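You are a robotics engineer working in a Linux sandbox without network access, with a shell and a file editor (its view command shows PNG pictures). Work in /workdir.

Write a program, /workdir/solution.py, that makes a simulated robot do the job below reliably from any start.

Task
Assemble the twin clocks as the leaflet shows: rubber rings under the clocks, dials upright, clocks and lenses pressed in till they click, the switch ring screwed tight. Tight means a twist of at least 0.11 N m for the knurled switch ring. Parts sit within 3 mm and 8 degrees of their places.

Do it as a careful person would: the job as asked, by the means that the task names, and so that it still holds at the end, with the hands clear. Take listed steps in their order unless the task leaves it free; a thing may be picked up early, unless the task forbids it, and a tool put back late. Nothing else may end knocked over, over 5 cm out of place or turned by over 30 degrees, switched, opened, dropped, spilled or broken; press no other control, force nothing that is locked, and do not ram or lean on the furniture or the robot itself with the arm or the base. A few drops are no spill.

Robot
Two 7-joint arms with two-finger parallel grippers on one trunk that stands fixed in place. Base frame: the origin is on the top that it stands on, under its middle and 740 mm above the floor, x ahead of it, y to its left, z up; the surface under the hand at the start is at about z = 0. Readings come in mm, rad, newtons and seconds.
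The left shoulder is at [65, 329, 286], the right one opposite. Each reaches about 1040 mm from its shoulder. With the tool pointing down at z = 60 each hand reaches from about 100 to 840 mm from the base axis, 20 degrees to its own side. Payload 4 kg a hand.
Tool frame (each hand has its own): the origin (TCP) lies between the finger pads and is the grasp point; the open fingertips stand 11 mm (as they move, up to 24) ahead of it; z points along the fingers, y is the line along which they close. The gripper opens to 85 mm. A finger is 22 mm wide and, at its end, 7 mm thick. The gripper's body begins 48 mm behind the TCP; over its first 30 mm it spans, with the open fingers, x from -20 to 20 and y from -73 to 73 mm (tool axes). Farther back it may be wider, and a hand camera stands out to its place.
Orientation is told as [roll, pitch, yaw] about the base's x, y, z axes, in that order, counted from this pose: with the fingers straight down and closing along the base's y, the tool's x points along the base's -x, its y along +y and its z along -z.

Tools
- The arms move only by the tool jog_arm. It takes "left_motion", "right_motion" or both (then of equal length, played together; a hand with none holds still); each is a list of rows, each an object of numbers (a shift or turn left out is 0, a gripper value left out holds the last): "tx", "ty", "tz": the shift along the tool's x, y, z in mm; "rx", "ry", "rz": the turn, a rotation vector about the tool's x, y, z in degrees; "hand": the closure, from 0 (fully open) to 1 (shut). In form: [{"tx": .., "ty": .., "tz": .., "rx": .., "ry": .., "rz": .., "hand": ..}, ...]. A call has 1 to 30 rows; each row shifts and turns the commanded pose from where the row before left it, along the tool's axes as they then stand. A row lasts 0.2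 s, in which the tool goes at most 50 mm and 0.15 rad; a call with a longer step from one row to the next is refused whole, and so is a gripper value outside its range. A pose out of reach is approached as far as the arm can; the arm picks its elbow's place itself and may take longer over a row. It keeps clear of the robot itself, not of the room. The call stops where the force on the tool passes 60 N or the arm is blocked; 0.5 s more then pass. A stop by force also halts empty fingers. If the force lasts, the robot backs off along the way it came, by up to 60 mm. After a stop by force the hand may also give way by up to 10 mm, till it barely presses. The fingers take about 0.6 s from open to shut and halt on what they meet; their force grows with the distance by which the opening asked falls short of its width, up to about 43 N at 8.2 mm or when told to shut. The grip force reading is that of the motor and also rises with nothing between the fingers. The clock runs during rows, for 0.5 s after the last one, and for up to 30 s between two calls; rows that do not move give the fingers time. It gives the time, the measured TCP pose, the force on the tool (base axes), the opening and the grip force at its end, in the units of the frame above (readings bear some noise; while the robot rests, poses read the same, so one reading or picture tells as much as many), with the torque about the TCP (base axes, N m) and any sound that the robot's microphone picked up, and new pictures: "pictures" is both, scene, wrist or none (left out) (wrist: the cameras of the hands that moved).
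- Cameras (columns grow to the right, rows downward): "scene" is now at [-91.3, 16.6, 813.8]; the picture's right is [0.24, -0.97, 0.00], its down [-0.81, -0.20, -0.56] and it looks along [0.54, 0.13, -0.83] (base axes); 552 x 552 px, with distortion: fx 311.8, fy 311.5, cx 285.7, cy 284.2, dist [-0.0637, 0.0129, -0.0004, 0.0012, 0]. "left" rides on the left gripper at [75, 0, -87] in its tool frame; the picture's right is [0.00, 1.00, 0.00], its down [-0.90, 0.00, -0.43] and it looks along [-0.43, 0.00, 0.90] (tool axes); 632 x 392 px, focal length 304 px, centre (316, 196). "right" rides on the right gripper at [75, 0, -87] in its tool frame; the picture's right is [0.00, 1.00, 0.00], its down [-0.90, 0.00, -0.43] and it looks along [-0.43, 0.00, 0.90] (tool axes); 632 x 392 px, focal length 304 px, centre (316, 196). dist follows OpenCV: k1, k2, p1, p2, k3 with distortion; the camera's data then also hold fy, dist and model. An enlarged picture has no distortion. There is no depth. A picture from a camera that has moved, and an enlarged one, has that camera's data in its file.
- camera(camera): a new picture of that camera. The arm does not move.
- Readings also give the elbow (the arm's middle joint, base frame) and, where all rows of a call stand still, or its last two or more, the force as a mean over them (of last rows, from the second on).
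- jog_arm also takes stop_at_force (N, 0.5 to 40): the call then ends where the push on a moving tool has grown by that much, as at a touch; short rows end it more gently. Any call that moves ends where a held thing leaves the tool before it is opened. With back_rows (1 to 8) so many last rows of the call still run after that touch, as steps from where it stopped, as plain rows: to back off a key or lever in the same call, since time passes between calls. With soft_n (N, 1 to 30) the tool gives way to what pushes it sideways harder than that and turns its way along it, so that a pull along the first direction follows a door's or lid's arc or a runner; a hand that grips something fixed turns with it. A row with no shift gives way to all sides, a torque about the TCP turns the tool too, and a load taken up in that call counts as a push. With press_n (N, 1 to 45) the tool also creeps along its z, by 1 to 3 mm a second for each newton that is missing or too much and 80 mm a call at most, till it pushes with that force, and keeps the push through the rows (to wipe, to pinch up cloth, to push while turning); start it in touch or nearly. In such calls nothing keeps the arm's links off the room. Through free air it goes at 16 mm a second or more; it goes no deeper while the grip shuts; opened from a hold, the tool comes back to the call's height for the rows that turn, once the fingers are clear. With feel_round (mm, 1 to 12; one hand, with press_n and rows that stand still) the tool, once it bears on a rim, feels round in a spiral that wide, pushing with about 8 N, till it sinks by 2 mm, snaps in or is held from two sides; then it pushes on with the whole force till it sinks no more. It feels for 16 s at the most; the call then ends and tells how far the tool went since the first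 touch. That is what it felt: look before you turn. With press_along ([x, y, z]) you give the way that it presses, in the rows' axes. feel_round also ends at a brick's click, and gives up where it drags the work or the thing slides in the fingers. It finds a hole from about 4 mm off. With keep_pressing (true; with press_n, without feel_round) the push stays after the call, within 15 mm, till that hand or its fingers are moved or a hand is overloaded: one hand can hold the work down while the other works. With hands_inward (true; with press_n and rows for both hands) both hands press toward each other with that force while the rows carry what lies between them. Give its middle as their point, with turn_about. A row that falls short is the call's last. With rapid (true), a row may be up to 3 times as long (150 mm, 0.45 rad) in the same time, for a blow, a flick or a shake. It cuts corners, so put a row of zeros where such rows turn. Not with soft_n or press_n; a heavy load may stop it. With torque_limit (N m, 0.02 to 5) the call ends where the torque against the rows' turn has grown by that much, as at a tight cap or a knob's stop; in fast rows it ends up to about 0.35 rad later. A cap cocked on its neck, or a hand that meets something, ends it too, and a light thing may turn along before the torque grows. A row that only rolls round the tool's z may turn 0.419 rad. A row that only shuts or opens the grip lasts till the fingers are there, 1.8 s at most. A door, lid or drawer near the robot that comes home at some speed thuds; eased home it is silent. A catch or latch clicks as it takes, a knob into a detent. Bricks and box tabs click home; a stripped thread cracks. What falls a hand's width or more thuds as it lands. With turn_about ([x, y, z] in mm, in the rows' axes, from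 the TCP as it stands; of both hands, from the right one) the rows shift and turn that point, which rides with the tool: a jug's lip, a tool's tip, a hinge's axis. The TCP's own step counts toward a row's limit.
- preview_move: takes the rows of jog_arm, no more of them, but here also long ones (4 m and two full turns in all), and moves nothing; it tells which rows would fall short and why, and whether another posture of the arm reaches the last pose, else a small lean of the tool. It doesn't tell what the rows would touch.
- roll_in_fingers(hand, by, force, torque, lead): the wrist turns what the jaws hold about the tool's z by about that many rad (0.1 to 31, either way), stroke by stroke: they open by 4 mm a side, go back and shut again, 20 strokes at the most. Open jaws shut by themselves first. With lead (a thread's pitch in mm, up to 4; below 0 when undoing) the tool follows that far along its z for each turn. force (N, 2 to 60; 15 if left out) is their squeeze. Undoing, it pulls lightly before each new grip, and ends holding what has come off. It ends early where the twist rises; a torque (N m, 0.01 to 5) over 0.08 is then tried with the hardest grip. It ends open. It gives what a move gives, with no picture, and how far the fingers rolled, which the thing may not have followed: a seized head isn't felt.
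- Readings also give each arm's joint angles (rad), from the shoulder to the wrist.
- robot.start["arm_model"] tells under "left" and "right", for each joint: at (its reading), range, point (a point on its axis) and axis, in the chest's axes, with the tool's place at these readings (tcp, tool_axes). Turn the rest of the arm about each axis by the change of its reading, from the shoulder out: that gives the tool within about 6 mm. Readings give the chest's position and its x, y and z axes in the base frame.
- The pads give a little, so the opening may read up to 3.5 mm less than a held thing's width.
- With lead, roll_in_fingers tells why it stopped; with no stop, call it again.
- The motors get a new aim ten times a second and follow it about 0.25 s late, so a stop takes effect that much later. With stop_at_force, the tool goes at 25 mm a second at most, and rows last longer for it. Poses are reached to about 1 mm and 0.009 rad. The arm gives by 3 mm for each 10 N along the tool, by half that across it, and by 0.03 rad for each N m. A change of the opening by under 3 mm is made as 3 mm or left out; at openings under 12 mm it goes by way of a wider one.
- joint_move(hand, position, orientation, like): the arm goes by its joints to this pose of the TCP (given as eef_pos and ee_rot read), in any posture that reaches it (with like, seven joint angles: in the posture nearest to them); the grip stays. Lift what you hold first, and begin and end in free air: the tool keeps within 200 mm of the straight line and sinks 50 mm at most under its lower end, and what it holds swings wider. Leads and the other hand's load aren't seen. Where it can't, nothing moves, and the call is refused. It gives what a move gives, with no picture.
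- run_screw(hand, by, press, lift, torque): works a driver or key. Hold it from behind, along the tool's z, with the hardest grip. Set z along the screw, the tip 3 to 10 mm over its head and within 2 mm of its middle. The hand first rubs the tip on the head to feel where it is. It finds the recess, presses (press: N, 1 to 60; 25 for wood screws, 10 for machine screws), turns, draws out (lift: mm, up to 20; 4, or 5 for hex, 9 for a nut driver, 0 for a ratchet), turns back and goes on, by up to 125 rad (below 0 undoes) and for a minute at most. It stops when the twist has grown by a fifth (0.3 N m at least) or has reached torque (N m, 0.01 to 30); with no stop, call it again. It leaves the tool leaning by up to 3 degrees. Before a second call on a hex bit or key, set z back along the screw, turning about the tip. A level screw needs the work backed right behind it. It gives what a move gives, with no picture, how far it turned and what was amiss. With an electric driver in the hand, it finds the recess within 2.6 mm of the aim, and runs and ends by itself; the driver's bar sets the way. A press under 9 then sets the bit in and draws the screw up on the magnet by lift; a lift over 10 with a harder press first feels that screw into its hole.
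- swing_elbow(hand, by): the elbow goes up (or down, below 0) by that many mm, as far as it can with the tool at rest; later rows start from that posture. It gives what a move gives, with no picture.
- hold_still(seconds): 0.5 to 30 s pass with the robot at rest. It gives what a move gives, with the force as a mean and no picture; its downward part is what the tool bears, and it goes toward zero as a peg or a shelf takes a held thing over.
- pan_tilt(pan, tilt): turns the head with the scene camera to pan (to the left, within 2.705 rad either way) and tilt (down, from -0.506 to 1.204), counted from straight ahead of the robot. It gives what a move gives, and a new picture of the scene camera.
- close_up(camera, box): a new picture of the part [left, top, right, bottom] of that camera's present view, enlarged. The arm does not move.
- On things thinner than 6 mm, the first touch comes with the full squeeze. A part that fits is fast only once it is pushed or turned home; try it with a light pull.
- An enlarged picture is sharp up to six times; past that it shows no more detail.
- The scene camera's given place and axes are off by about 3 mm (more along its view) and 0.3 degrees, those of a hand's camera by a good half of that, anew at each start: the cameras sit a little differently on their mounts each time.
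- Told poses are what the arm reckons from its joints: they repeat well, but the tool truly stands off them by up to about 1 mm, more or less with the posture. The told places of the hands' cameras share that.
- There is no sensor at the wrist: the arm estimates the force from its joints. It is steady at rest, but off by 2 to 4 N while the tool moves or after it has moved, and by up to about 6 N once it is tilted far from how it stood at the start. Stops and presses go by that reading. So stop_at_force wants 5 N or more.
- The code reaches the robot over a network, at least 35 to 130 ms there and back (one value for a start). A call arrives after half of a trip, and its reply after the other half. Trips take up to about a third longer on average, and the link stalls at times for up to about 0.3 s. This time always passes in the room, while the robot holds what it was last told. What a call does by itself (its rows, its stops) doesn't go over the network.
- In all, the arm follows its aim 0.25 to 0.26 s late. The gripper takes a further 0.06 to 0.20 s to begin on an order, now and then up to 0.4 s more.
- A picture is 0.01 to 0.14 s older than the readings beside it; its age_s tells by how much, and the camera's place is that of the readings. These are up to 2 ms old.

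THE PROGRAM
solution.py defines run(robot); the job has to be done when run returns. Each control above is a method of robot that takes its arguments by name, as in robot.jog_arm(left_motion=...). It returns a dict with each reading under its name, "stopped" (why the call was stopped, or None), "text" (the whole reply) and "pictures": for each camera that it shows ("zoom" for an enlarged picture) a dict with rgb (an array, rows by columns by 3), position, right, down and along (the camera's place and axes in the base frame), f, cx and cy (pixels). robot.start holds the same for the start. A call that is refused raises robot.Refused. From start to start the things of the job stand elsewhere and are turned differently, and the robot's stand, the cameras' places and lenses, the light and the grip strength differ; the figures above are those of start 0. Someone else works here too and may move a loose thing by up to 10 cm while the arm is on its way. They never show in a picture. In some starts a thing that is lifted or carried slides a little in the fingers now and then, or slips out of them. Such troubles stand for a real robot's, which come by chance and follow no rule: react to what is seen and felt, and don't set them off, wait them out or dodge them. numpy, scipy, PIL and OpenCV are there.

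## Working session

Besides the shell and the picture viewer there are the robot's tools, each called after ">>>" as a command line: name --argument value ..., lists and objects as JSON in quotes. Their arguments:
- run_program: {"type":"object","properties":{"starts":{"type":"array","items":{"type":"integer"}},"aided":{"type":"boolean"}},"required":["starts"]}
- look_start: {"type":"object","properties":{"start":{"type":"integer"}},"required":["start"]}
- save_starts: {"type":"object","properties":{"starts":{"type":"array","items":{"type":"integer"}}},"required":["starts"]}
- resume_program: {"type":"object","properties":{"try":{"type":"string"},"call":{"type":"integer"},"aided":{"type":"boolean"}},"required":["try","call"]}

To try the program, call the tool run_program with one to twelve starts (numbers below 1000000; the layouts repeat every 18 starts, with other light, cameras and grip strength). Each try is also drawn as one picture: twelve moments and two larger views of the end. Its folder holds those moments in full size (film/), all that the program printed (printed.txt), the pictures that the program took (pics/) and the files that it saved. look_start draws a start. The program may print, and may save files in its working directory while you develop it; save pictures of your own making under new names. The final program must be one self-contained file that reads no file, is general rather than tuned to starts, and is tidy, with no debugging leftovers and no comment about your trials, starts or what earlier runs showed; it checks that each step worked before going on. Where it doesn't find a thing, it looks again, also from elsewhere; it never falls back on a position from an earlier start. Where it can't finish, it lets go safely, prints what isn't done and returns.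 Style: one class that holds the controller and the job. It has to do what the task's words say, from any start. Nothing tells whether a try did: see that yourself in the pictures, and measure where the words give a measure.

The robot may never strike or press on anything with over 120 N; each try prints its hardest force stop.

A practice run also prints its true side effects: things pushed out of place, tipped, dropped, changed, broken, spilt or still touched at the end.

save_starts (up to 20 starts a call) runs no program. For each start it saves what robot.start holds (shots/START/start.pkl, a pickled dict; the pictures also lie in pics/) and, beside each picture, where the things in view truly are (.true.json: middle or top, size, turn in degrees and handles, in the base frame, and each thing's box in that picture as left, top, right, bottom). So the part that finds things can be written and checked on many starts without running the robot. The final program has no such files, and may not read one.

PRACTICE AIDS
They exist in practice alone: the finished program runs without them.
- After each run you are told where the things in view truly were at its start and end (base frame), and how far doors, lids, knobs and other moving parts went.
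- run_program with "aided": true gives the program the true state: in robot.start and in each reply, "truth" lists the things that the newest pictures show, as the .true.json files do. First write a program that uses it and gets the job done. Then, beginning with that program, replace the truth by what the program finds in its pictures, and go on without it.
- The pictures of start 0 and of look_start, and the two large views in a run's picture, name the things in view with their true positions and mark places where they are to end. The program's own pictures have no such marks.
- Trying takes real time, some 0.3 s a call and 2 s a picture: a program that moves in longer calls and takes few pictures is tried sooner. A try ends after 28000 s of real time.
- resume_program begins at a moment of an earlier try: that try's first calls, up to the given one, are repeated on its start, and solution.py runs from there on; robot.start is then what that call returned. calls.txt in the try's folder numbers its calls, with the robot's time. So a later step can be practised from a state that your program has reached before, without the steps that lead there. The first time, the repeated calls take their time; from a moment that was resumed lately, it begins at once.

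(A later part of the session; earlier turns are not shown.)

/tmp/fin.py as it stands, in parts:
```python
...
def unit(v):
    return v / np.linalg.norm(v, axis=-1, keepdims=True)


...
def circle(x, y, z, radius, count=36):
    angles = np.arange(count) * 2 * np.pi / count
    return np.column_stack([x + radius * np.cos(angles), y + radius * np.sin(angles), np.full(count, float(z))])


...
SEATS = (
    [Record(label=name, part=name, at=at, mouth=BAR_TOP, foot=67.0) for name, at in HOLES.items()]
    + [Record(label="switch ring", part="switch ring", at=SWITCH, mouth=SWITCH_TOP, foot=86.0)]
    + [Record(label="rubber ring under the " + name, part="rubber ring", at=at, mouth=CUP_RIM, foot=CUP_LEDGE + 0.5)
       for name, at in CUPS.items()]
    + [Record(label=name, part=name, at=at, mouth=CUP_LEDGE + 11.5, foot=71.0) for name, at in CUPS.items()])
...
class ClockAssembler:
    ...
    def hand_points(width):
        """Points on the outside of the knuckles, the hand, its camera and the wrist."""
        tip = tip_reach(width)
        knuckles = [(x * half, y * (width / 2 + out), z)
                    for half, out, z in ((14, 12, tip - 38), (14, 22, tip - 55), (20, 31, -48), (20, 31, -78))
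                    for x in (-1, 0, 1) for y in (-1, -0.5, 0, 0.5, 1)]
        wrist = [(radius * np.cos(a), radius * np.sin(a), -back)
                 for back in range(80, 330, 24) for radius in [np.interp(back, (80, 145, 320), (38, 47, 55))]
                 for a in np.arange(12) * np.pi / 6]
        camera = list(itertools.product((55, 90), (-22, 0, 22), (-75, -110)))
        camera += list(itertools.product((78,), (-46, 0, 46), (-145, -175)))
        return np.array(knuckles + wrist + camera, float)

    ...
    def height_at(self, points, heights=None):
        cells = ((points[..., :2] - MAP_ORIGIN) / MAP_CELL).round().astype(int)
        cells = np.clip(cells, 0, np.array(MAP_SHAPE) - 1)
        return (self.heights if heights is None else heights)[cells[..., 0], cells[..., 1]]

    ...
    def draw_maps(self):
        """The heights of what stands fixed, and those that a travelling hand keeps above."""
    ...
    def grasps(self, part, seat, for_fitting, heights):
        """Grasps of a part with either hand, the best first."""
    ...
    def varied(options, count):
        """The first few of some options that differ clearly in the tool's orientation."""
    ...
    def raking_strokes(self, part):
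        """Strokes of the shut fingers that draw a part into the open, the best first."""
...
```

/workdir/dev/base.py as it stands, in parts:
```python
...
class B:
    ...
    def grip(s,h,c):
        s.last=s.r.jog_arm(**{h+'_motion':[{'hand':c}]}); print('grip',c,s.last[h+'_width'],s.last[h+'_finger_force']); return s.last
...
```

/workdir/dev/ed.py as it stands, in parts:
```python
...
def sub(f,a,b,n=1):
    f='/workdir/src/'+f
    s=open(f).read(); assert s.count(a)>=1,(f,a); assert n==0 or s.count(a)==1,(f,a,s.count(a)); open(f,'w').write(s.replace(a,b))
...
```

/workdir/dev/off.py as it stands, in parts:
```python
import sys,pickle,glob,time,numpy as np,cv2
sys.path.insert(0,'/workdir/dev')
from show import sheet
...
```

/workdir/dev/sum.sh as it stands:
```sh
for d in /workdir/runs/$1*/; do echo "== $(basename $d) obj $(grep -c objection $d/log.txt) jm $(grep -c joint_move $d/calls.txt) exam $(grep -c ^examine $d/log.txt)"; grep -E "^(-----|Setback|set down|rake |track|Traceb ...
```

```bash
cd /workdir; sh dev/sum.sh 047 150; grep -h "^examine orange\|^raked\|^options" runs/047_start30/log.txt | cut -c1-130
```

```text
== 047_start102 obj 17 jm 0 exam 8
[green 42] [orange 87] 
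   set down at [270.23 225.97  47.57] tool z [ 0.07 -0.05 -1.  ] axis [-0.5  -0.87  0.  ] [orange 145] 
   Setback: the fingers met something on their way to the orange lens  [orange 194] 
   Setback: the fingers met something on their way to the orange lens  [orange 246] 
   rake right [270.28 249.08  45.1 ] [ -0. -20.   0.] False [ 0.  0. -1.] [ 1. -0.  0.] [orange 302] 
   set down at [ 201.87 -177.06   45.11] tool z [-0.17 -0.62 -0.76] axis [ 0. -0.  1.] [orange 363] 
== 047_start1020 obj 7 jm 0 exam 5
[green 40] [orange 86] 
   set down at [269.35 224.68  48.36] tool z [ 0.07 -0.05 -1.  ] axis [-0.5  -0.87  0.  ] [orange 142] 
   set down at [ 195.84 -177.07   43.57] tool z [-0.01 -0.78 -0.63] axis [-0. -0.  1.] [orange 194] 
== 047_start120 obj 9 jm 0 exam 5
[green 41] [orange 85] 
   set down at [270.06 225.19  47.45] tool z [ 0.08 -0.04 -1.  ] axis [-0.5  -0.87  0.  ] [orange 142] 
   set down at [252.63 180.    43.53] tool z [ 0.78 -0.01 -0.63] axis [-0. -0.  1.] [orange 196] 
== 047_start138 obj 15 jm 0 exam 8
[green 43] [orange 87] 
   set down at [269.08 226.18  48.61] tool z [ 0.07 -0.06 -1.  ] axis [-0.5  -0.87  0.  ] [orange 145] 
   Setback: the fingers met something on their way to the orange lens  [orange 189] 
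   Setback: the fingers met something on their way to the orange lens  [orange 237] 
   rake right [262.96 246.58  45.1 ] [  5.18 -19.32   0.  ] False [ 0.  0. -1.] [0.97 0.26 0.  ] [orange 293] 
   set down at [197.56 -62.23  42.54] tool z [ 0.6  -0.6  -0.54] axis [-0.  0.  1.] [orange 345] 
== 047_start210 obj 2 jm 0 exam 6
[green 42] 
   Setback: the fingers did not close on the green lens  [green 72] [orange 115] 
   set down at [268.73 225.9   47.81] tool z [ 0.07 -0.05 -1.  ] axis [-0.5  -0.87  0.  ] [orange 173] 
   set down at [227.49 -76.84  43.59] tool z [ 0.55 -0.54 -0.64] axis [-0.  0.  1.] [orange 228] 
== 047_start30 obj 18 jm 2 exam 13
[green 43] [orange 88] 
   Setback: no orange lens is to be seen  [orange 220] 
   rake right [ 10.02 278.79  29.16] [ 42.43 -42.43   0.  ] False [ 0.6   0.35 -0.72] [-0.47 -0.57 -0.67] [orange 275] 
   set down at [252.14 194.78  45.22] tool z [ 0.64  0.   -0.77] axis [-0.  0.  1.] [orange 332] 
   Setback: the fingers did not close on the orange lens  [orange 362] 
   set down at [267.12 222.88  47.48] tool z [ 0.15  0.09 -0.98] axis [0.87 0.5  0.  ] [orange 409] 
   set down at [287.06 189.39  45.06] tool z [-0.56 -0.33 -0.76] axis [0. 0. 1.] [orange 470] 
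== 047_start66 obj 13 jm 0 exam 7
[green 42] [orange 84] 
   set down at [268.67 226.23  48.29] tool z [ 0.07 -0.05 -1.  ] axis [-0.5  -0.87  0.  ] [orange 142] 
   Setback: the fingers met something on their way to the orange lens  [orange 187] 
   set down at [270.42 180.03  45.64] tool z [-0.01  0.   -1.  ] axis [-1.  0.  0.] [orange 245] 
   set down at [ 201.83 -177.88   45.35] tool z [-0.18 -0.62 -0.76] axis [-0. -0.  1.] [orange 304] 
== 047_start84 obj 10 jm 0 exam 5
[green 43] [orange 92] 
   set down at [270.13 225.5   47.23] tool z [ 0.08 -0.04 -1.  ] axis [-0.5  -0.87  0.  ] [orange 151] 
   set down at [252.42 179.75  43.58] tool z [ 0.77  0.   -0.64] axis [-0. -0.  1.] [orange 209] 
options 24 ['r0.0', 'r0.0', 'r0.0', 'r0.0']
examine orange lens [ 44.37 263.    15.  ] -> [ 42.03 270.09   9.31] [ 0.84 -0.55 -0.02] [ 0.68  0.29  0.15 -0.16  0.73  0.3 ]
examine orange lens [ 247.66 -439.23   15.  ] -> [ 267.25 -459.02   36.8 ] [-0. -0. -1.] [-0.   -0.13  0.   -0.12]
examine orange lens [252.73  49.79  79.  ] -> [254.57  48.2   69.5 ] [ 0.27 -0.22 -0.94] [ 0.26  0.08  0.26 -0.06]
examine orange lens [297.8  261.68  29.  ] -> [282.22 280.93  20.13] [-0.55  0.69 -0.47] [0.01 0.1  0.12 0.3 ]
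examine orange lens [293.1  302.26  29.  ] -> [286.53 291.28  11.04] [-0.04 -0.42 -0.91] [0.01 0.06 0.01 0.1 ]
examine orange lens [ 45.92 263.4   15.  ] -> [ 42.07 270.22   9.24] [ 0.84 -0.55 -0.02] [0.69 0.35 0.72 0.25]
options 0 []
options 1 ['r9.7']
options 30 ['r-1.4', 'r-1.4', 'l-1.3', 'r-1.2']
raked [ 50.8 238.7  28.8]
examine orange lens [ 73.96 251.84  15.  ] -> [ 70.44 256.06   9.88] [ 0.84 -0.54 -0.08] [0.61 0.33 0.71 0.36 0.72 0.26]
options 0 []
options 5 ['r2.7', 'r2.9', 'l4.2', 'r9.4']
examine orange lens [275.72 197.6   33.  ] -> [270.77 195.09  30.  ] [-0.  0.  1.] [0.75 0.41 0.54 0.4 ]
options 30 ['r0.0', 'r0.0', 'r0.0', 'r0.0']
examine orange lens [248.03 293.81  33.  ] -> [249.98 287.76  27.36] [-0.23  0.97 -0.06] [0.61 0.48 0.64 0.36 0.64 0.35]
options 0 []
options 24 ['r5.4', 'r5.8', 'r5.9', 'r6.2']
examine orange lens [277.53 226.88  33.  ] -> [273.61 223.76  27.51] [ 0.86  0.5  -0.12] [0.67 0.45 0.59 0.29 0.68 0.3 ]
options 0 []
options 23 ['l3.4', 'l3.6', 'r4.4', 'r5.2']
examine orange lens [274.9 182.5  33. ] -> [270.27 179.8   30.  ] [-0.  0.  1.] [0.76 0.42 0.46 0.38]
options 30 ['r0.0', 'r0.0', 'r0.0', 'r0.0']
```

```bash
cd /workdir; for r in 047_start102 047_start138 047_start66; do echo == $r; grep -v "objection\|no route\|survey" runs/$r/log.txt | awk '/^set down/{f=1} f' | grep -B9 "Setback" | cut -c1-170; done; echo; grep -v "objection\|no route\|survey" runs/047_start210/log.txt | sed -n 5,22p | cut -c1-170
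```

```text
== 047_start102
options 0 []
options 30 ['r2.8', 'l3.0', 'r4.4', 'r5.3']
grasp right [-4.39  0.   23.27] [-0.64  0.   -0.77] tool z [ 0.39  0.71 -0.59] x [0.29 0.52 0.81] 34.6 2.83
confirm [-0.05  0.26  0.09] [0.69 0.41] 0.06
   touch [ -9.49 -16.24  13.5 ] [1.7, -0.7, 0.9] stopped in row 3 (right hand): the force on the tool changed by as much as was asked; the commanded pose now lies on the 
   touch [ -8.49 -14.34  13.  ] [-0.1, 0.7, 1.1] stopped in row 4 (right hand): the force on the tool changed by as much as was asked; the commanded pose now lies on the 
   touch [ -7.39 -14.34  11.9 ] [0.3, -0.4, 3.3] stopped in row 4 (right hand): the force on the tool changed by as much as was asked; the commanded pose now lies on the 
   touch [ -8.29 -13.84  12.2 ] [0.3, -0.4, 1.9] stopped in row 3 (right hand): the force on the tool changed by as much as was asked; the commanded pose now lies on the 
down [ -8.29 -13.84  12.2 ] [0.3, -0.4, 1.9]
Setback: the fingers met something on their way to the orange lens 
--
examine orange lens [262.75 219.23  33.  ] -> [270.69 224.12  27.49] [-0.48 -0.87 -0.06] [0.65 0.45 0.68 0.23 0.66 0.17]
options 0 []
options 30 ['r4.3', 'r4.3', 'l4.5', 'r5.3']
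grasp right [-4.39  0.   23.27] [-0.64  0.   -0.77] tool z [ 0.39  0.7  -0.6 ] x [0.29 0.52 0.8 ] 34.6 4.3
confirm [-0.04  0.09  0.  ] [0.74 0.45] 0.04
   touch [ -7.36 -14.04  12.47] [-0.3, 0.4, 1.1] stopped in row 3 (right hand): the force on the tool changed by as much as was asked; the commanded pose now lies on the 
   touch [ -7.06 -13.04  11.57] [-0.1, -0.8, 2.9] stopped in row 4 (right hand): the force on the tool changed by as much as was asked; the commanded pose now lies on the
   touch [ -6.86 -12.84  10.87] [0.6, -1.1, 2.7] stopped in row 4 (right hand): the force on the tool changed by as much as was asked; the commanded pose now lies on the 
down [ -6.86 -12.84  10.87] [0.6, -1.1, 2.7]
Setback: the fingers met something on their way to the orange lens 
== 047_start138
----- orange lens 145.6
examine orange lens [261.62 217.35  33.  ] -> [269.48 223.58  27.36] [-0.51 -0.86 -0.08] [0.66 0.45 0.67 0.27 0.67 0.27]
options 0 []
options 30 ['r2.9', 'l3.0', 'r4.4', 'r5.4']
grasp right [-4.39  0.   23.27] [-0.64  0.   -0.77] tool z [ 0.42  0.7  -0.58] x [0.3  0.5  0.82] 34.6 2.86
confirm [0.07 0.02 0.02] [0.74 0.43] 0.04
   touch [-10.71 -17.78  13.87] [1.2, -0.9, 1.0] stopped in row 3 (right hand): the force on the tool changed by as much as was asked; the commanded pose now lies on the 
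   touch [-10.31 -17.38  14.17] [3.1, 0.2, 5.2] stopped in row 3 (right hand): the force on the tool changed by as much as was asked; the commanded pose now lies on the r
down [-10.31 -17.38  14.17] [3.1, 0.2, 5.2]
Setback: the fingers met something on their way to the orange lens 
----- orange lens 189.0
examine orange lens [261.64 217.39  33.  ] -> [269.35 223.65  27.22] [-0.51 -0.85 -0.11] [0.72 0.46 0.67 0.28 0.68 0.32]
options 0 []
options 29 ['r4.4', 'r4.4', 'l4.5', 'r5.0']
grasp right [-4.39  0.   23.27] [-0.64  0.   -0.77] tool z [ 0.43  0.71 -0.55] x [0.29 0.48 0.83] 34.6 4.41
confirm [ 0.08  0.1  -0.02] [0.69 0.42] 0.04
   touch [-13.32 -23.33  18.2 ] [1.3, -0.8, 2.2] stopped in row 3 (right hand): the force on the tool changed by as much as was asked; the commanded pose now lies on the 
   touch [-13.02 -22.43  18.  ] [0.8, -0.6, 4.2] stopped in row 4 (right hand): the force on the tool changed by as much as was asked; the commanded pose now lies on the 
down [-13.02 -22.43  18.  ] [0.8, -0.6, 4.2]
Setback: the fingers met something on their way to the orange lens 
== 047_start66
examine orange lens [260.73 217.2   33.  ] -> [269.66 223.16  27.78] [-0.49 -0.87 -0.08] [0.54 0.39 0.59 0.3  0.68 0.31]
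options 0 []
options 30 ['r2.9', 'l3.0', 'r4.4', 'r5.4']
grasp right [-4.39  0.   23.27] [-0.64  0.   -0.77] tool z [ 0.4   0.71 -0.58] x [0.29 0.51 0.81] 34.6 2.88
confirm [-0.03 -0.    0.02] [0.64 0.4 ] 0.09
   touch [-10.22 -16.98  13.19] [-0.2, -1.5, 0.8] stopped in row 3 (right hand): the force on the tool changed by as much as was asked; the commanded pose now lies on the
   touch [ -9.22 -14.68  13.69] [-0.3, 0.4, -1.3] stopped in row 4 (right hand): the force on the tool changed by as much as was asked; the commanded pose now lies on the
   touch [ -9.02 -14.68  13.59] [-1.3, 0.5, 1.5] stopped in row 4 (right hand): the force on the tool changed by as much as was asked; the commanded pose now lies on the 
down [ -9.02 -14.68  13.59] [-1.3, 0.5, 1.5]
Setback: the fingers met something on their way to the orange lens 

----- green lens 42.0
examine green lens [253.22  85.96  79.  ] -> [252.32  86.11  67.84] [-0.06  0.06 -1.  ] [ 0.27 -0.02  0.19  0.05]
examine green lens [257.18 235.17  33.  ] -> [253.01 232.3   30.  ] [ 0. -0.  1.] [0.64 0.33 0.75 0.45]
options 24 ['r0.0', 'r0.0', 'r0.0', 'r0.0']
grasp right [ 0.    0.   24.36] [ 0.  0. -1.] tool z [-0.  0. -1.] x [-0.24  0.97  0.  ] 34.6 0.0
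confirm [ 0.17 -0.48 -0.  ] [0.78 0.38] 0.23
closed 0.0 28.7 [0.0, 1.0, 1.1]
Setback: the fingers did not close on the green lens 
----- green lens 72.5
examine green lens [303.1  181.95  31.  ] -> [303.8  183.37  30.  ] [0. 0. 1.] [0.68 0.42 0.61 0.33]
options 30 ['r0.0', 'r0.0', 'r0.0', 'r0.1']
grasp right [ 0.    0.   24.36] [ 0.  0. -1.] tool z [-0. -0. -1.] x [-0.38  0.92  0.  ] 34.6 0.01
confirm [ 0.44  0.01 -0.  ] [0.74 0.42] 0.33
closed 17.8 35.3 [0.3, -0.2, 0.9]
width 17.8
sight seat [-0.12 -0.73 -0.15] 0.87
width 17.8
in hand [ 0.59  0.25 -1.2 ] [0.5 0.4] lower [-0.    0.01  3.23] 0.47
```

```bash
cd /workdir; awk '$1>160 && $1<192' runs/047_start138/joints.txt | cut -c1-150; cat > dev/t21.py <<'E'
import sys,importlib.util,numpy as np
sp=importlib.util.spec_from_file_location('S','/tmp/fin.py'); S=importlib.util.module_from_spec(sp); sp.loader.exec_module(S)
np.set_printoptions(precision=1,suppress=True,linewidth=200)
class R:
    class Refused(Exception): pass
    start={'clock':0.0}
A=S.ClockAssembler(R()); A.board=np.array([271,50,0.]); A.housing=np.array([269,50,0.]); A.leaflet=np.array([478,43,0.08]); A.fitted=S.SEATS[:1]; A.draw_maps()
for c,z,x,short in (((269.5,223.6,27.4),(0.42,0.7,-0.58),(0.3,0.5,0.82),(-10.3,-17.4,14.2)),((269.4,223.7,27.2),(0.43,0.71,-0.55),(0.29,0.48,0.83),(-13,-22.4,18)),((270.7,224.1,27.5),(0.39,0.7,-0.6),(0.29,0.52,0.8),(-6.9,-12.8,10.9))):
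    z=S.unit(np.array(z)); x=np.array(x); x=S.unit(x-z*(x@z)); Rm=np.column_stack([x,np.cross(z,x),z])
    p=np.array(c)-Rm@[-4.39,0,23.27]+short
    print('pose',p)
    for name,q in (('lens top',(253,86,91)),('post',(202,50,95)),('post edge',(208,57,95)),('bar corner',(230,104,77.3)),('bar2',(230,80,77.3)),('bar3',(230,50,77.3)),('body',(222,105,64))):
        l=(np.array(q)-p)@Rm; print('   ',name,l,'r %.1f'%np.hypot(*l[:2]))
    P=A.hand_points(34.6); W=P@Rm.T+p; r=W[:,2]-A.height_at(W); i=np.argsort(r)[:3]; print(P[i],r[i])
E
python dev/t21.py; ls runs/047_start138/pics | grep -v zoom | head -30 | tr '\n' ' '; ls runs/047_start138/film
```

```text
161.1 r 4 [381. 202. 113.] [-0.  0. -1.] -70 [ 0.73  1.03 -0.76  1.04  0.66  1.29  0.53] [333. -98. 507.]
165.5 r 6 [338. 301. 107.] [ 0. -0. -1.] -25 [ 0.98  1.22 -0.83  0.59  0.77  1.5   1.31] [287.  -8. 434.]
176.2 r 16 [217. 136. 106.] [ 0.42  0.7  -0.57] -121 [ 1.89  0.82  0.59  2.52 -0.1  -0.95 -0.53] [-29. -34. 572.]
177.1 r 1 [217. 137. 104.] [ 0.42  0.7  -0.58] -120 [ 1.88  0.81  0.59  2.52 -0.08 -0.95 -0.52] [-27. -34. 573.]
181.3 r 3 [250. 192.  58.] [ 0.42  0.69 -0.59] -121 [ 1.76  0.95  0.54  2.31 -0.05 -0.89 -0.55] [  0.   9. 528.]
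182.6 r 13 [251. 192.  58.] [ 0.42  0.69 -0.58] -121 [ 1.76  0.95  0.54  2.31 -0.06 -0.89 -0.55] [  0.   9. 528.]
184.3 r 2 [218. 136. 104.] [ 0.42  0.7  -0.58] -121 [ 1.85  0.8   0.55  2.52 -0.1  -0.94 -0.5 ] [-19. -36. 577.]
189.0 r 3 [209. 120. 117.] [ 0.42  0.69 -0.59] -121 [ 0.69  1.31 -1.34  2.53 -0.78 -1.8   0.93] [378. -79. 399.]
pose [250.7 192.1  58.7]
    lens top [-25.7  56.5 -92. ] r 62.1
    post [ -55.5   31.3 -140.8] r 63.7
    post edge [ -50.2   32.9 -133.4] r 60.0
    bar corner [-34.7  27.5 -81.1] r 44.3
    bar2 [-46.7  39.9 -97.9] r 61.4
    bar3 [ -61.6   55.3 -118.8] r 82.8
    body [-47.5  20.2 -76. ] r 51.6
[[ -20.    48.3  -48. ]
 [ -20.    48.3  -78. ]
 [ -41.    23.7 -152. ]] [ 6.2 10.2 18.3]
pose [247.6 186.8  61.7]
    lens top [-21.7  56.8 -85.7] r 60.8
    post [ -49.9   31.8 -135.6] r 59.2
    post edge [ -44.9   33.3 -128. ] r 55.9
    bar corner [-31.2  27.8 -75.2] r 41.8
    bar2 [-42.5  40.2 -92.4] r 58.5
    bar3 [ -56.7   55.8 -113.7] r 79.5
    body [-44.1  20.4 -70.6] r 48.6
[[-20.   48.3 -48. ]
 [-20.   48.3 -78. ]
 [-19.   32.9 -80. ]] [ 7.6 10.8 12.8]
pose [256.  197.3  55.9]
    lens top [ -31.    51.6 -100.1] r 60.2
    post [ -61.6   24.5 -147.5] r 66.3
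    post edge [ -56.1   26.4 -140.3] r 62.0
    bar corner [-39.3  22.7 -88.2] r 45.4
    bar2 [ -51.9   34.4 -105. ] r 62.2
    bar3 [ -67.6   49.  -126. ] r 83.5
    body [-51.7  15.2 -82.7] r 53.9
[[ -20.    48.3  -48. ]
 [ -41.    23.7 -152. ]
 [ -20.    48.3  -78. ]] [ 4.6 19.2 22.6]
000_left.json 000_left.png 000_right.json 000_right.png 000_scene.json 000_scene.png 006_scene.json 006_scene.png 00_0s.png
01_15s.png
02_43s.png
03_64s.png
04_91s.png
05_116s.png
06_151s.png
07_181s.png
08_234s.png
09_278s.png
10_346s.png
11_397s.png
```

```bash
cd /workdir; cp -r src src_v47; python - <<'E'
import sys; sys.path.insert(0,'/workdir/dev')
from ed import sub
sub('10_motion.py','''        wrist = [(radius * np.cos(a), radius * np.sin(a), -back)
                 for back in range(80, 330, 24) for radius in [np.interp(back, (80, 145, 320), (38, 47, 55))]
                 for a in np.arange(12) * np.pi / 6]
''','''        wrist = [point for back in (*range(80, 152, 9), *range(152, 330, 24)) for point in
                 circle(0, 0, -back, np.interp(back, (80, 145, 320), (38, 47, 55)), 24 if back < 152 else 12)]
''')
E
grep -n "def circle" -A4 src/05_helpers.py; python final.py /tmp/fin.py; cat > dev/t22.py <<'E'
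import sys,time,importlib.util,numpy as np
sp=importlib.util.spec_from_file_location('S',sys.argv[1]); S=importlib.util.module_from_spec(sp); sp.loader.exec_module(S)
np.set_printoptions(precision=2,suppress=True,linewidth=200)
class R:
    class Refused(Exception): pass
    start={'clock':0.0,'left_eef_pos':[350,560,180],'left_ee_rot':[0,0,1.2],'right_eef_pos':[338,301,107],'right_ee_rot':[0,0,-0.43]}
A=S.ClockAssembler(R()); A.board=np.array([271,50,0.]); A.housing=np.array([269,50,0.]); A.leaflet=np.array([478,43,0.08]); A.fitted=S.SEATS[:1]; A.draw_maps()
A.crowding=lambda v,p:0
print(len(A.hand_points(30)))
for c,ax in (((269.5,223.6,27.4),(-0.51,-0.86,-0.08)),((269.35,223.65,27.2),(-0.51,-0.85,-0.11)),((270.7,224.1,27.5),(-0.48,-0.87,-0.06)),((41.6,270.8,9),(0.84,-0.54,0))):
    part=S.Record(name='orange lens',centre=np.array(c,float),axis=S.unit(np.array(ax)),views=[S.Record(camera='right')],needle=None)
    t=time.time(); o=list(A.varied(A.grasps(part,S.SEATS[1],False,A.heights),30)); print(c,len(o),'%.1fs'%(time.time()-t))
    for x in o[:3]: print('       ',x.hand[0],'%.1f'%x.cost,x.position.round(),x.rotation[:,2],x.rotation[:,0],x.grip.centre.round(1),x.opening)
t=time.time(); print(len(A.raking_strokes(part)),time.time()-t)
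E
python dev/t22.py /tmp/fin.py; python dev/t22.py final_v43.py
```

```text
35:def circle(x, y, z, radius, count=36):
36-    angles = np.arange(count) * 2 * np.pi / count
37-    return np.column_stack([x + radius * np.cos(angles), y + radius * np.sin(angles), np.full(count, float(z))])
38-
39-
2010 lines; long: []
debug left: []
attrs never read: set()
366
(269.5, 223.6, 27.4) 30 3.8s
        r 2.8 [262. 211.  45.] [ 0.36  0.6  -0.71] [0.36 0.61 0.7 ] [-2.1  0.  23. ] 34.6
        l 3.1 [261. 209.  44.] [ 0.42  0.7  -0.58] [0.3  0.5  0.81] [-4.4  0.  23.3] 34.6
        r 4.3 [268. 222.  47.] [ 0.04  0.07 -1.  ] [0.51 0.86 0.08] [ 0.5  0.  19.4] 34.6
(269.35, 223.65, 27.2) 26 3.6s
        r 3.0 [262. 211.  45.] [ 0.37  0.62 -0.69] [0.36 0.59 0.72] [-2.1  0.  23. ] 34.6
        l 3.7 [262. 211.  45.] [ 0.37  0.62 -0.69] [0.36 0.59 0.72] [-2.1  0.  23. ] 34.6
        r 4.4 [268. 221.  46.] [-0.03 -0.05 -1.  ] [ 0.51  0.86 -0.06] [ 4.5  0.  18.9] 34.6
(270.7, 224.1, 27.5) 30 3.5s
        r 2.7 [264. 212.  46.] [ 0.33  0.6  -0.73] [0.35 0.64 0.69] [-2.1  0.  23. ] 34.6
        l 3.1 [262. 208.  44.] [ 0.39  0.7  -0.6 ] [0.29 0.52 0.8 ] [-2.4  0.  24.8] 34.6
        r 4.2 [270. 223.  47.] [ 0.03  0.05 -1.  ] [0.48 0.87 0.06] [ 0.5  0.  19.4] 34.6
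(41.6, 270.8, 9) 1 2.9s
        r 8.2 [ 37. 263.  28.] [ 0.23  0.36 -0.91] [-0.49 -0.76 -0.42] [ 0.   0.  20.9] 41.0
1363 4.173583984375
210
(269.5, 223.6, 27.4) 30 3.1s
        r 2.7 [261. 209.  44.] [ 0.42  0.7  -0.58] [0.3  0.5  0.81] [-4.4  0.  23.3] 34.6
        l 2.8 [261. 209.  44.] [ 0.42  0.7  -0.58] [0.3  0.5  0.81] [-4.4  0.  23.3] 34.6
        r 4.3 [268. 222.  47.] [ 0.04  0.07 -1.  ] [0.51 0.86 0.08] [ 0.5  0.  19.4] 34.6
(269.35, 223.65, 27.2) 28 3.3s
        r 2.9 [261. 209.  44.] [ 0.43  0.71 -0.55] [0.29 0.48 0.83] [-4.4  0.  23.3] 34.6
        l 3.0 [261. 209.  44.] [ 0.43  0.71 -0.55] [0.29 0.48 0.83] [-4.4  0.  23.3] 34.6
        r 4.4 [268. 221.  46.] [-0.03 -0.05 -1.  ] [ 0.51  0.86 -0.06] [ 4.5  0.  18.9] 34.6
(270.7, 224.1, 27.5) 30 3.3s
        r 2.6 [263. 210.  45.] [ 0.39  0.7  -0.6 ] [0.29 0.52 0.8 ] [-4.4  0.  23.3] 34.6
        l 2.8 [263. 210.  45.] [ 0.39  0.7  -0.6 ] [0.29 0.52 0.8 ] [-4.4  0.  23.3] 34.6
        r 4.2 [270. 223.  47.] [ 0.03  0.05 -1.  ] [0.48 0.87 0.06] [ 0.5  0.  19.4] 34.6
(41.6, 270.8, 9) 1 2.9s
        r 7.4 [ 36. 262.  28.] [ 0.14  0.22 -0.97] [-0.52 -0.81 -0.26] [-5.   0.  20.9] 41.0
479 2.020502805709839
```

```bash
cd /workdir; sed -i 's/^PRESET, LAST = .*/PRESET, LAST = 0, 0/' src/90_debug.py; python final.py; cp solution.py final_v48.py; rm -rf src_v47; cp -r src src_v48; ls runs | grep -c start9000
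```

```text
2010 lines; long: []
debug left: []
attrs never read: set()
0
```

>>> run_program --starts '[90000,90001,90002,90003,90004,90005,90006,90007,90008]'

```text
start 90000: the program ran to its end; ended at 570 s after 402 calls; force stops 0; side effects: none; picture: runs/048_start90000/film.png
truly, at the start (base frame, mm): clock housing middle [319.0, 150.0, 59.0], turned -90.0 degrees; rubber mounting ring middle [411.0, 402.0, 24.0], turned 107.0 degrees; rubber mounting ring middle [361.0, 293.0, 24.0], turned -90.0 degrees; green lamp lens middle [261.0, 340.0, 30.0], turned -90.0 degrees; orange lamp lens middle [326.0, 361.0, 30.0], turned 124.0 degrees; black speedometer middle [345.0, -94.0, 42.0], turned -141.0 degrees; white rev counter middle [366.0, 5.0, 42.0], turned -115.0 degrees; knurled switch ring middle [266.0, -30.0, 23.0], turned -90.0 degrees; clocks leaflet middle [580.0, 183.0, 133.0], turned -88.0 degrees; clock parts board middle [321.0, 150.0, 13.0], turned -90.0 degrees
truly, at the end (base frame, mm): clock housing middle [319.0, 150.0, 59.0], turned -90.0 degrees; rubber mounting ring middle [368.0, 201.0, 100.0], turned 108.0 degrees; rubber mounting ring middle [369.0, 101.0, 100.0], turned -149.0 degrees; blue lamp lens middle [303.0, 114.0, 79.0], turned -73.0 degrees; black speedometer middle [369.0, 200.0, 95.0], turned -89.0 degrees; white rev counter middle [369.0, 100.0, 95.0], turned -89.0 degrees; knurled switch ring middle [252.0, 150.0, 91.0], turned -90.0 degrees; yellow duster middle [359.0, -393.0, 22.0], its own corners [[418.0, -370.0, 5.0], [465.0, -434.0, 17.0], [309.0, -335.0, 43.0], [354.0, -303.0, 1.0]], 20% lying open; water tub middle [516.0, 650.0, 28.0], turned -90.0 degrees; clock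 parts board middle [321.0, 150.0, 13.0], turned -90.0 degrees; clocks leaflet middle [580.0, 183.0, 133.0], turned -88.0 degrees
The twin clocks are assembled.

start 90001: the program ran to its end; ended at 478 s after 335 calls; force stops 0; side effects: none; picture: runs/048_start90001/film.png
truly, at the start (base frame, mm): clock housing middle [319.0, 50.0, 59.0], turned -90.0 degrees; rubber mounting ring middle [317.0, 300.0, 24.0], turned -7.0 degrees; rubber mounting ring middle [405.0, 210.0, 24.0], turned 53.0 degrees; green lamp lens middle [261.0, 240.0, 30.0], turned -90.0 degrees; orange lamp lens middle [330.0, 212.0, 30.0], turned 90.0 degrees; blue lamp lens middle [175.0, 286.0, 12.0], turned -112.0 degrees; black speedometer middle [371.0, -194.0, 42.0], turned 28.0 degrees; white rev counter middle [366.0, -95.0, 42.0], turned -115.0 degrees; knurled switch ring middle [266.0, -130.0, 23.0], turned -90.0 degrees; clocks leaflet middle [592.0, 95.0, 133.0], turned -91.0 degrees; clock parts board middle [321.0, 50.0, 13.0], turned -90.0 degrees
truly, at the end (base frame, mm): clock housing middle [319.0, 50.0, 59.0], turned -90.0 degrees; rubber mounting ring middle [369.0, 100.0, 100.0], turned -37.0 degrees; rubber mounting ring middle [369.0, 1.0, 100.0], turned 23.0 degrees; green lamp lens middle [303.0, 86.0, 79.0], turned 133.0 degrees; orange lamp lens middle [303.0, 50.0, 79.0], turned 0.0 degrees; blue lamp lens middle [303.0, 14.0, 79.0], turned -111.0 degrees; black speedometer middle [369.0, 100.0, 95.0], turned -90.0 degrees; white rev counter middle [369.0, 0.0, 95.0], turned -89.0 degrees; knurled switch ring middle [252.0, 50.0, 91.0], turned -60.0 degrees; yellow duster middle [359.0, -493.0, 22.0], its own corners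 [[418.0, -470.0, 5.0], [465.0, -534.0, 17.0], [309.0, -435.0, 43.0], [354.0, -403.0, 1.0]], 20% lying open; water tub middle [516.0, 550.0, 28.0], turned -90.0 degrees
The twin clocks are assembled.

start 90002: the program ran to its end; ended at 1212 s after 785 calls; force stops 0; side effects: none; picture: runs/048_start90002/film.png
truly, at the start (base frame, mm): clock housing middle [319.0, 50.0, 59.0], turned -90.0 degrees; rubber mounting ring middle [361.0, 285.0, 24.0], turned -90.0 degrees; rubber mounting ring middle [361.0, 193.0, 24.0], turned -90.0 degrees; green lamp lens middle [195.0, 220.0, 9.0], turned 99.0 degrees; orange lamp lens middle [193.0, 191.0, 9.0], turned -89.0 degrees; blue lamp lens middle [261.0, 285.0, 30.0], turned -90.0 degrees; black speedometer middle [410.0, -200.0, 42.0], turned 141.0 degrees; white rev counter middle [415.0, -94.0, 42.0], turned 116.0 degrees; knurled switch ring middle [266.0, -130.0, 23.0], turned -90.0 degrees; clock parts board middle [321.0, 50.0, 13.0], turned -90.0 degrees; clocks leaflet middle [598.0, 56.0, 133.0], turned -95.0 degrees
truly, at the end (base frame, mm): clock housing middle [319.0, 50.0, 59.0], turned -90.0 degrees; rubber mounting ring middle [369.0, 100.0, 100.0], turned -89.0 degrees; rubber mounting ring middle [369.0, 0.0, 100.0], turned -88.0 degrees; green lamp lens middle [198.0, 224.0, 9.0], turned 83.0 degrees; orange lamp lens middle [303.0, 50.0, 79.0], turned 31.0 degrees; blue lamp lens middle [303.0, 14.0, 79.0], turned -119.0 degrees; black speedometer middle [369.0, 100.0, 95.0], turned -90.0 degrees; white rev counter middle [369.0, 0.0, 95.0], turned -90.0 degrees; knurled switch ring middle [252.0, 50.0, 91.0], turned -90.0 degrees; yellow duster middle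 [359.0, -493.0, 22.0], its own corners [[418.0, -470.0, 5.0], [465.0, -534.0, 17.0], [309.0, -435.0, 43.0], [354.0, -403.0, 1.0]], 20% lying open; water tub middle [516.0, 550.0, 28.0], turned -90.0 degrees
Not done: the green lens. Last hindrance: the green lens lies where no hand can get at it.

start 90003: the program ran to its end; ended at 502 s after 349 calls; force stops 0; side effects: none; picture: runs/048_start90003/film.png
truly, at the start (base frame, mm): clock housing middle [319.0, 150.0, 59.0], turned -90.0 degrees; rubber mounting ring middle [361.0, 385.0, 24.0], turned -90.0 degrees; rubber mounting ring middle [361.0, 293.0, 24.0], turned -90.0 degrees; green lamp lens middle [222.0, 316.0, 30.0], turned -88.0 degrees; orange lamp lens middle [295.0, 329.0, 30.0], turned 93.0 degrees; blue lamp lens middle [214.0, 387.0, 30.0], turned 89.0 degrees; black speedometer middle [394.0, -95.0, 42.0], turned -53.0 degrees; white rev counter middle [413.0, 6.0, 42.0], turned 3.0 degrees; knurled switch ring middle [266.0, -30.0, 23.0], turned -90.0 degrees; clocks leaflet middle [574.0, 182.0, 133.0], turned -90.0 degrees; clock parts board middle [321.0, 150.0, 13.0], turned -90.0 degrees
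truly, at the end (base frame, mm): clock housing middle [319.0, 150.0, 59.0], turned -90.0 degrees; rubber mounting ring middle [370.0, 200.0, 100.0], turned -90.0 degrees; rubber mounting ring middle [370.0, 101.0, 100.0], turned -150.0 degrees; green lamp lens middle [303.0, 186.0, 79.0], turned -178.0 degrees; orange lamp lens middle [303.0, 150.0, 79.0], turned 3.0 degrees; blue lamp lens middle [303.0, 114.0, 79.0], turned 76.0 degrees; black speedometer middle [369.0, 200.0, 95.0], turned -90.0 degrees; white rev counter middle [369.0, 100.0, 95.0], turned -89.0 degrees; knurled switch ring middle [252.0, 150.0, 91.0], turned -90.0 degrees; yellow duster middle [359.0, -393.0, 22.0], its own corners [[418.0, -370.0, 5.0], [465.0, -434.0, 17.0], [309.0, -335.0, 43.0], [354.0, -303.0, 1.0]], 20% lying open; water tub middle [516.0, 650.0, 28.0], turned -90.0 degrees; clock parts board middle [321.0, 150.0, 13.0], turned -90.0 degrees; clocks leaflet middle [574.0, 182.0, 133.0], turned -90.0 degrees
The twin clocks are assembled.

start 90004: the program ran to its end; ended at 447 s after 307 calls; force stops 0; side effects: none; picture: runs/048_start90004/film.png
truly, at the start (base frame, mm): clock housing middle [319.0, 0.0, 59.0], turned -90.0 degrees; rubber mounting ring middle [399.0, 237.0, 24.0], turned 86.0 degrees; rubber mounting ring middle [361.0, 143.0, 24.0], turned -90.0 degrees; green lamp lens middle [300.0, 169.0, 30.0], turned -172.0 degrees; orange lamp lens middle [216.0, 192.0, 30.0], turned 150.0 degrees; blue lamp lens middle [261.0, 235.0, 30.0], turned -90.0 degrees; black speedometer middle [343.0, -250.0, 42.0], turned 154.0 degrees; white rev counter middle [366.0, -145.0, 42.0], turned -115.0 degrees; knurled switch ring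 middle [266.0, -180.0, 23.0], turned -90.0 degrees; clocks leaflet middle [564.0, -71.0, 133.0], turned -86.0 degrees; clock parts board middle [321.0, 0.0, 13.0], turned -90.0 degrees
truly, at the end (base frame, mm): clock housing middle [319.0, 1.0, 59.0], turned -90.0 degrees; rubber mounting ring middle [370.0, 50.0, 100.0], turned 85.0 degrees; rubber mounting ring middle [369.0, -50.0, 100.0], turned -90.0 degrees; green lamp lens middle [303.0, 37.0, 79.0], turned 97.0 degrees; orange lamp lens middle [303.0, 1.0, 79.0], turned 59.0 degrees; blue lamp lens middle [303.0, -35.0, 79.0], turned -120.0 degrees; black speedometer middle [369.0, 50.0, 95.0], turned -90.0 degrees; white rev counter middle [369.0, -50.0, 95.0], turned -90.0 degrees; knurled switch ring middle [252.0, 1.0, 91.0], turned -90.0 degrees; yellow duster middle [359.0, -543.0, 22.0], its own corners [[418.0, -520.0, 5.0], [465.0, -584.0, 17.0], [309.0, -485.0, 43.0], [354.0, -453.0, 1.0]], 20% lying open; water tub middle [516.0, 500.0, 28.0], turned -90.0 degrees
The twin clocks are assembled.

start 90005: the program ran to its end; ended at 452 s after 309 calls; force stops 0; side effects: none; picture: runs/048_start90005/film.png
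truly, at the start (base frame, mm): clock housing middle [319.0, 50.0, 59.0], turned -90.0 degrees; rubber mounting ring middle [381.0, 292.0, 24.0], turned -78.0 degrees; rubber mounting ring middle [361.0, 193.0, 24.0], turned -90.0 degrees; green lamp lens middle [216.0, 229.0, 30.0], turned 87.0 degrees; orange lamp lens middle [289.0, 195.0, 30.0], turned -173.0 degrees; blue lamp lens middle [261.0, 285.0, 30.0], turned -90.0 degrees; black speedometer middle [348.0, -189.0, 42.0], turned -102.0 degrees; white rev counter middle [428.0, -112.0, 42.0], turned -13.0 degrees; knurled switch ring middle [266.0, -130.0, 23.0], turned -90.0 degrees; clocks leaflet middle [589.0, 55.0, 133.0], turned -93.0 degrees; clock parts board middle [321.0, 50.0, 13.0], turned -90.0 degrees
truly, at the end (base frame, mm): clock housing middle [319.0, 50.0, 59.0], turned -90.0 degrees; rubber mounting ring middle [370.0, 100.0, 100.0], turned -79.0 degrees; rubber mounting ring middle [369.0, 0.0, 100.0], turned -92.0 degrees; green lamp lens middle [303.0, 86.0, 79.0], turned -3.0 degrees; orange lamp lens middle [303.0, 50.0, 79.0], turned 97.0 degrees; blue lamp lens middle [303.0, 14.0, 79.0], turned -90.0 degrees; black speedometer middle [369.0, 100.0, 95.0], turned -90.0 degrees; white rev counter middle [369.0, 0.0, 95.0], turned -90.0 degrees; knurled switch ring middle [252.0, 50.0, 91.0], turned -61.0 degrees; yellow duster middle [359.0, -493.0, 22.0], its own corners [[418.0, -470.0, 5.0], [465.0, -534.0, 17.0], [309.0, -435.0, 43.0], [354.0, -403.0, 1.0]], 20% lying open; water tub middle [516.0, 550.0, 28.0], turned -90.0 degrees
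The twin clocks are assembled.

start 90006: the program ran to its end; ended at 594 s after 394 calls; force stops 0; side effects: none; picture: runs/048_start90006/film.png
truly, at the start (base frame, mm): clock housing middle [294.0, 35.0, 59.0], turned 75.0 degrees; rubber mounting ring middle [339.0, 280.0, 24.0], turned 149.0 degrees; rubber mounting ring middle [384.0, 197.0, 24.0], turned 177.0 degrees; green lamp lens middle [223.0, 245.0, 30.0], turned -92.0 degrees; orange lamp lens middle [222.0, 200.0, 30.0], turned -92.0 degrees; blue lamp lens middle [131.0, 287.0, 12.0], turned -123.0 degrees; black speedometer middle [229.0, -195.0, 42.0], turned 13.0 degrees; white rev counter middle [424.0, -163.0, 27.0], turned 92.0 degrees; knurled switch ring middle [217.0, -125.0, 23.0], turned -92.0 degrees; clocks leaflet middle [549.0, 162.0, 133.0], turned -85.0 degrees; clock parts board middle [277.0, 53.0, 13.0], turned -92.0 degrees; yellow duster middle [309.0, -493.0, 22.0], its own corners [[368.0, -470.0, 5.0], [415.0, -534.0, 17.0], [259.0, -435.0, 43.0], [304.0, -403.0, 1.0]], 20% lying open
truly, at the end (base frame, mm): clock housing middle [295.0, 35.0, 59.0], turned 75.0 degrees; rubber mounting ring middle [234.0, -1.0, 100.0], turned -168.0 degrees; rubber mounting ring middle [259.0, 96.0, 100.0], turned 177.0 degrees; green lamp lens middle [301.0, -4.0, 79.0], turned -95.0 degrees; orange lamp lens middle [310.0, 31.0, 79.0], turned -62.0 degrees; blue lamp lens middle [319.0, 66.0, 79.0], turned -92.0 degrees; black speedometer middle [233.0, 0.0, 95.0], turned 75.0 degrees; white rev counter middle [259.0, 96.0, 95.0], turned 76.0 degrees; knurled switch ring middle [359.0, 18.0, 91.0], turned -92.0 degrees; yellow duster middle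 [309.0, -493.0, 22.0], its own corners [[368.0, -470.0, 5.0], [415.0, -534.0, 17.0], [259.0, -435.0, 43.0], [304.0, -403.0, 1.0]], 20% lying open; water tub middle [466.0, 550.0, 28.0], turned -90.0 degrees
The twin clocks are assembled.

start 90007: the program ran to its end; ended at 480 s after 345 calls; force stops 0; side effects: none; picture: runs/048_start90007/film.png
truly, at the start (base frame, mm): clock housing middle [319.0, 100.0, 59.0], turned -90.0 degrees; rubber mounting ring middle [425.0, 341.0, 24.0], turned 117.0 degrees; rubber mounting ring middle [361.0, 243.0, 24.0], turned -90.0 degrees; green lamp lens middle [309.0, 344.0, 30.0], turned -165.0 degrees; orange lamp lens middle [296.0, 303.0, 30.0], turned 44.0 degrees; blue lamp lens middle [199.0, 301.0, 12.0], turned -140.0 degrees; black speedometer middle [309.0, -148.0, 42.0], turned 79.0 degrees; white rev counter middle [464.0, -44.0, 30.0], turned 160.0 degrees; knurled switch ring middle [266.0, -80.0, 23.0], turned -90.0 degrees; clocks leaflet middle [586.0, 104.0, 133.0], turned -89.0 degrees; water tub middle [516.0, 600.0, 28.0], turned -90.0 degrees; clock parts board middle [321.0, 100.0, 13.0], turned -90.0 degrees
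truly, at the end (base frame, mm): clock housing middle [319.0, 100.0, 59.0], turned -90.0 degrees; rubber mounting ring middle [369.0, 50.0, 100.0], turned 90.0 degrees; rubber mounting ring middle [369.0, 150.0, 100.0], turned -91.0 degrees; green lamp lens middle [303.0, 136.0, 79.0], turned -135.0 degrees; orange lamp lens middle [303.0, 100.0, 79.0], turned -17.0 degrees; blue lamp lens middle [303.0, 64.0, 79.0], turned -140.0 degrees; black speedometer middle [369.0, 150.0, 95.0], turned -89.0 degrees; white rev counter middle [369.0, 50.0, 95.0], turned -90.0 degrees; knurled switch ring middle [252.0, 100.0, 91.0], turned -73.0 degrees; yellow duster middle [359.0, -443.0, 22.0], its own corners [[418.0, -420.0, 5.0], [465.0, -484.0, 17.0], [309.0, -385.0, 43.0], [354.0, -353.0, 1.0]], 20% lying open; water tub middle [516.0, 600.0, 28.0], turned -90.0 degrees
The twin clocks are assembled.

start 90008: the program ran to its end; ended at 508 s after 348 calls; force stops 0; side effects: none; picture: runs/048_start90008/film.png
truly, at the start (base frame, mm): clock housing middle [267.0, 62.0, 59.0], turned -85.0 degrees; rubber mounting ring middle [255.0, 310.0, 24.0], turned -40.0 degrees; rubber mounting ring middle [370.0, 245.0, 21.0], turned 9.0 degrees; green lamp lens middle [261.0, 226.0, 30.0], turned 154.0 degrees; orange lamp lens middle [135.0, 194.0, 12.0], turned -130.0 degrees; blue lamp lens middle [149.0, 258.0, 30.0], turned -58.0 degrees; black speedometer middle [306.0, -187.0, 42.0], turned 23.0 degrees; white rev counter middle [326.0, -79.0, 42.0], turned -110.0 degrees; knurled switch ring middle [229.0, -122.0, 23.0], turned -85.0 degrees; clocks leaflet middle [537.0, 73.0, 133.0], turned -85.0 degrees; clock parts board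 middle [269.0, 62.0, 13.0], turned -85.0 degrees; yellow duster middle [309.0, -443.0, 22.0], its own corners [[368.0, -420.0, 5.0], [415.0, -484.0, 17.0], [259.0, -385.0, 43.0], [304.0, -353.0, 1.0]], 20% lying open; water tub middle [466.0, 600.0, 28.0], turned -90.0 degrees
truly, at the end (base frame, mm): clock housing middle [267.0, 62.0, 59.0], turned -85.0 degrees; rubber mounting ring middle [314.0, 116.0, 100.0], turned -71.0 degrees; rubber mounting ring middle [321.0, 16.0, 100.0], turned -61.0 degrees; green lamp lens middle [249.0, 97.0, 79.0], turned 64.0 degrees; orange lamp lens middle [252.0, 61.0, 79.0], turned -130.0 degrees; blue lamp lens middle [254.0, 25.0, 79.0], turned -59.0 degrees; black speedometer middle [313.0, 116.0, 95.0], turned -86.0 degrees; white rev counter middle [321.0, 16.0, 95.0], turned -84.0 degrees; knurled switch ring middle [201.0, 57.0, 91.0], turned -86.0 degrees; yellow duster middle [309.0, -443.0, 22.0], its own corners [[368.0, -420.0, 5.0], [415.0, -484.0, 17.0], [259.0, -385.0, 43.0], [304.0, -353.0, 1.0]], 20% lying open; water tub middle [466.0, 600.0, 28.0], turned -90.0 degrees
The twin clocks are assembled.
```

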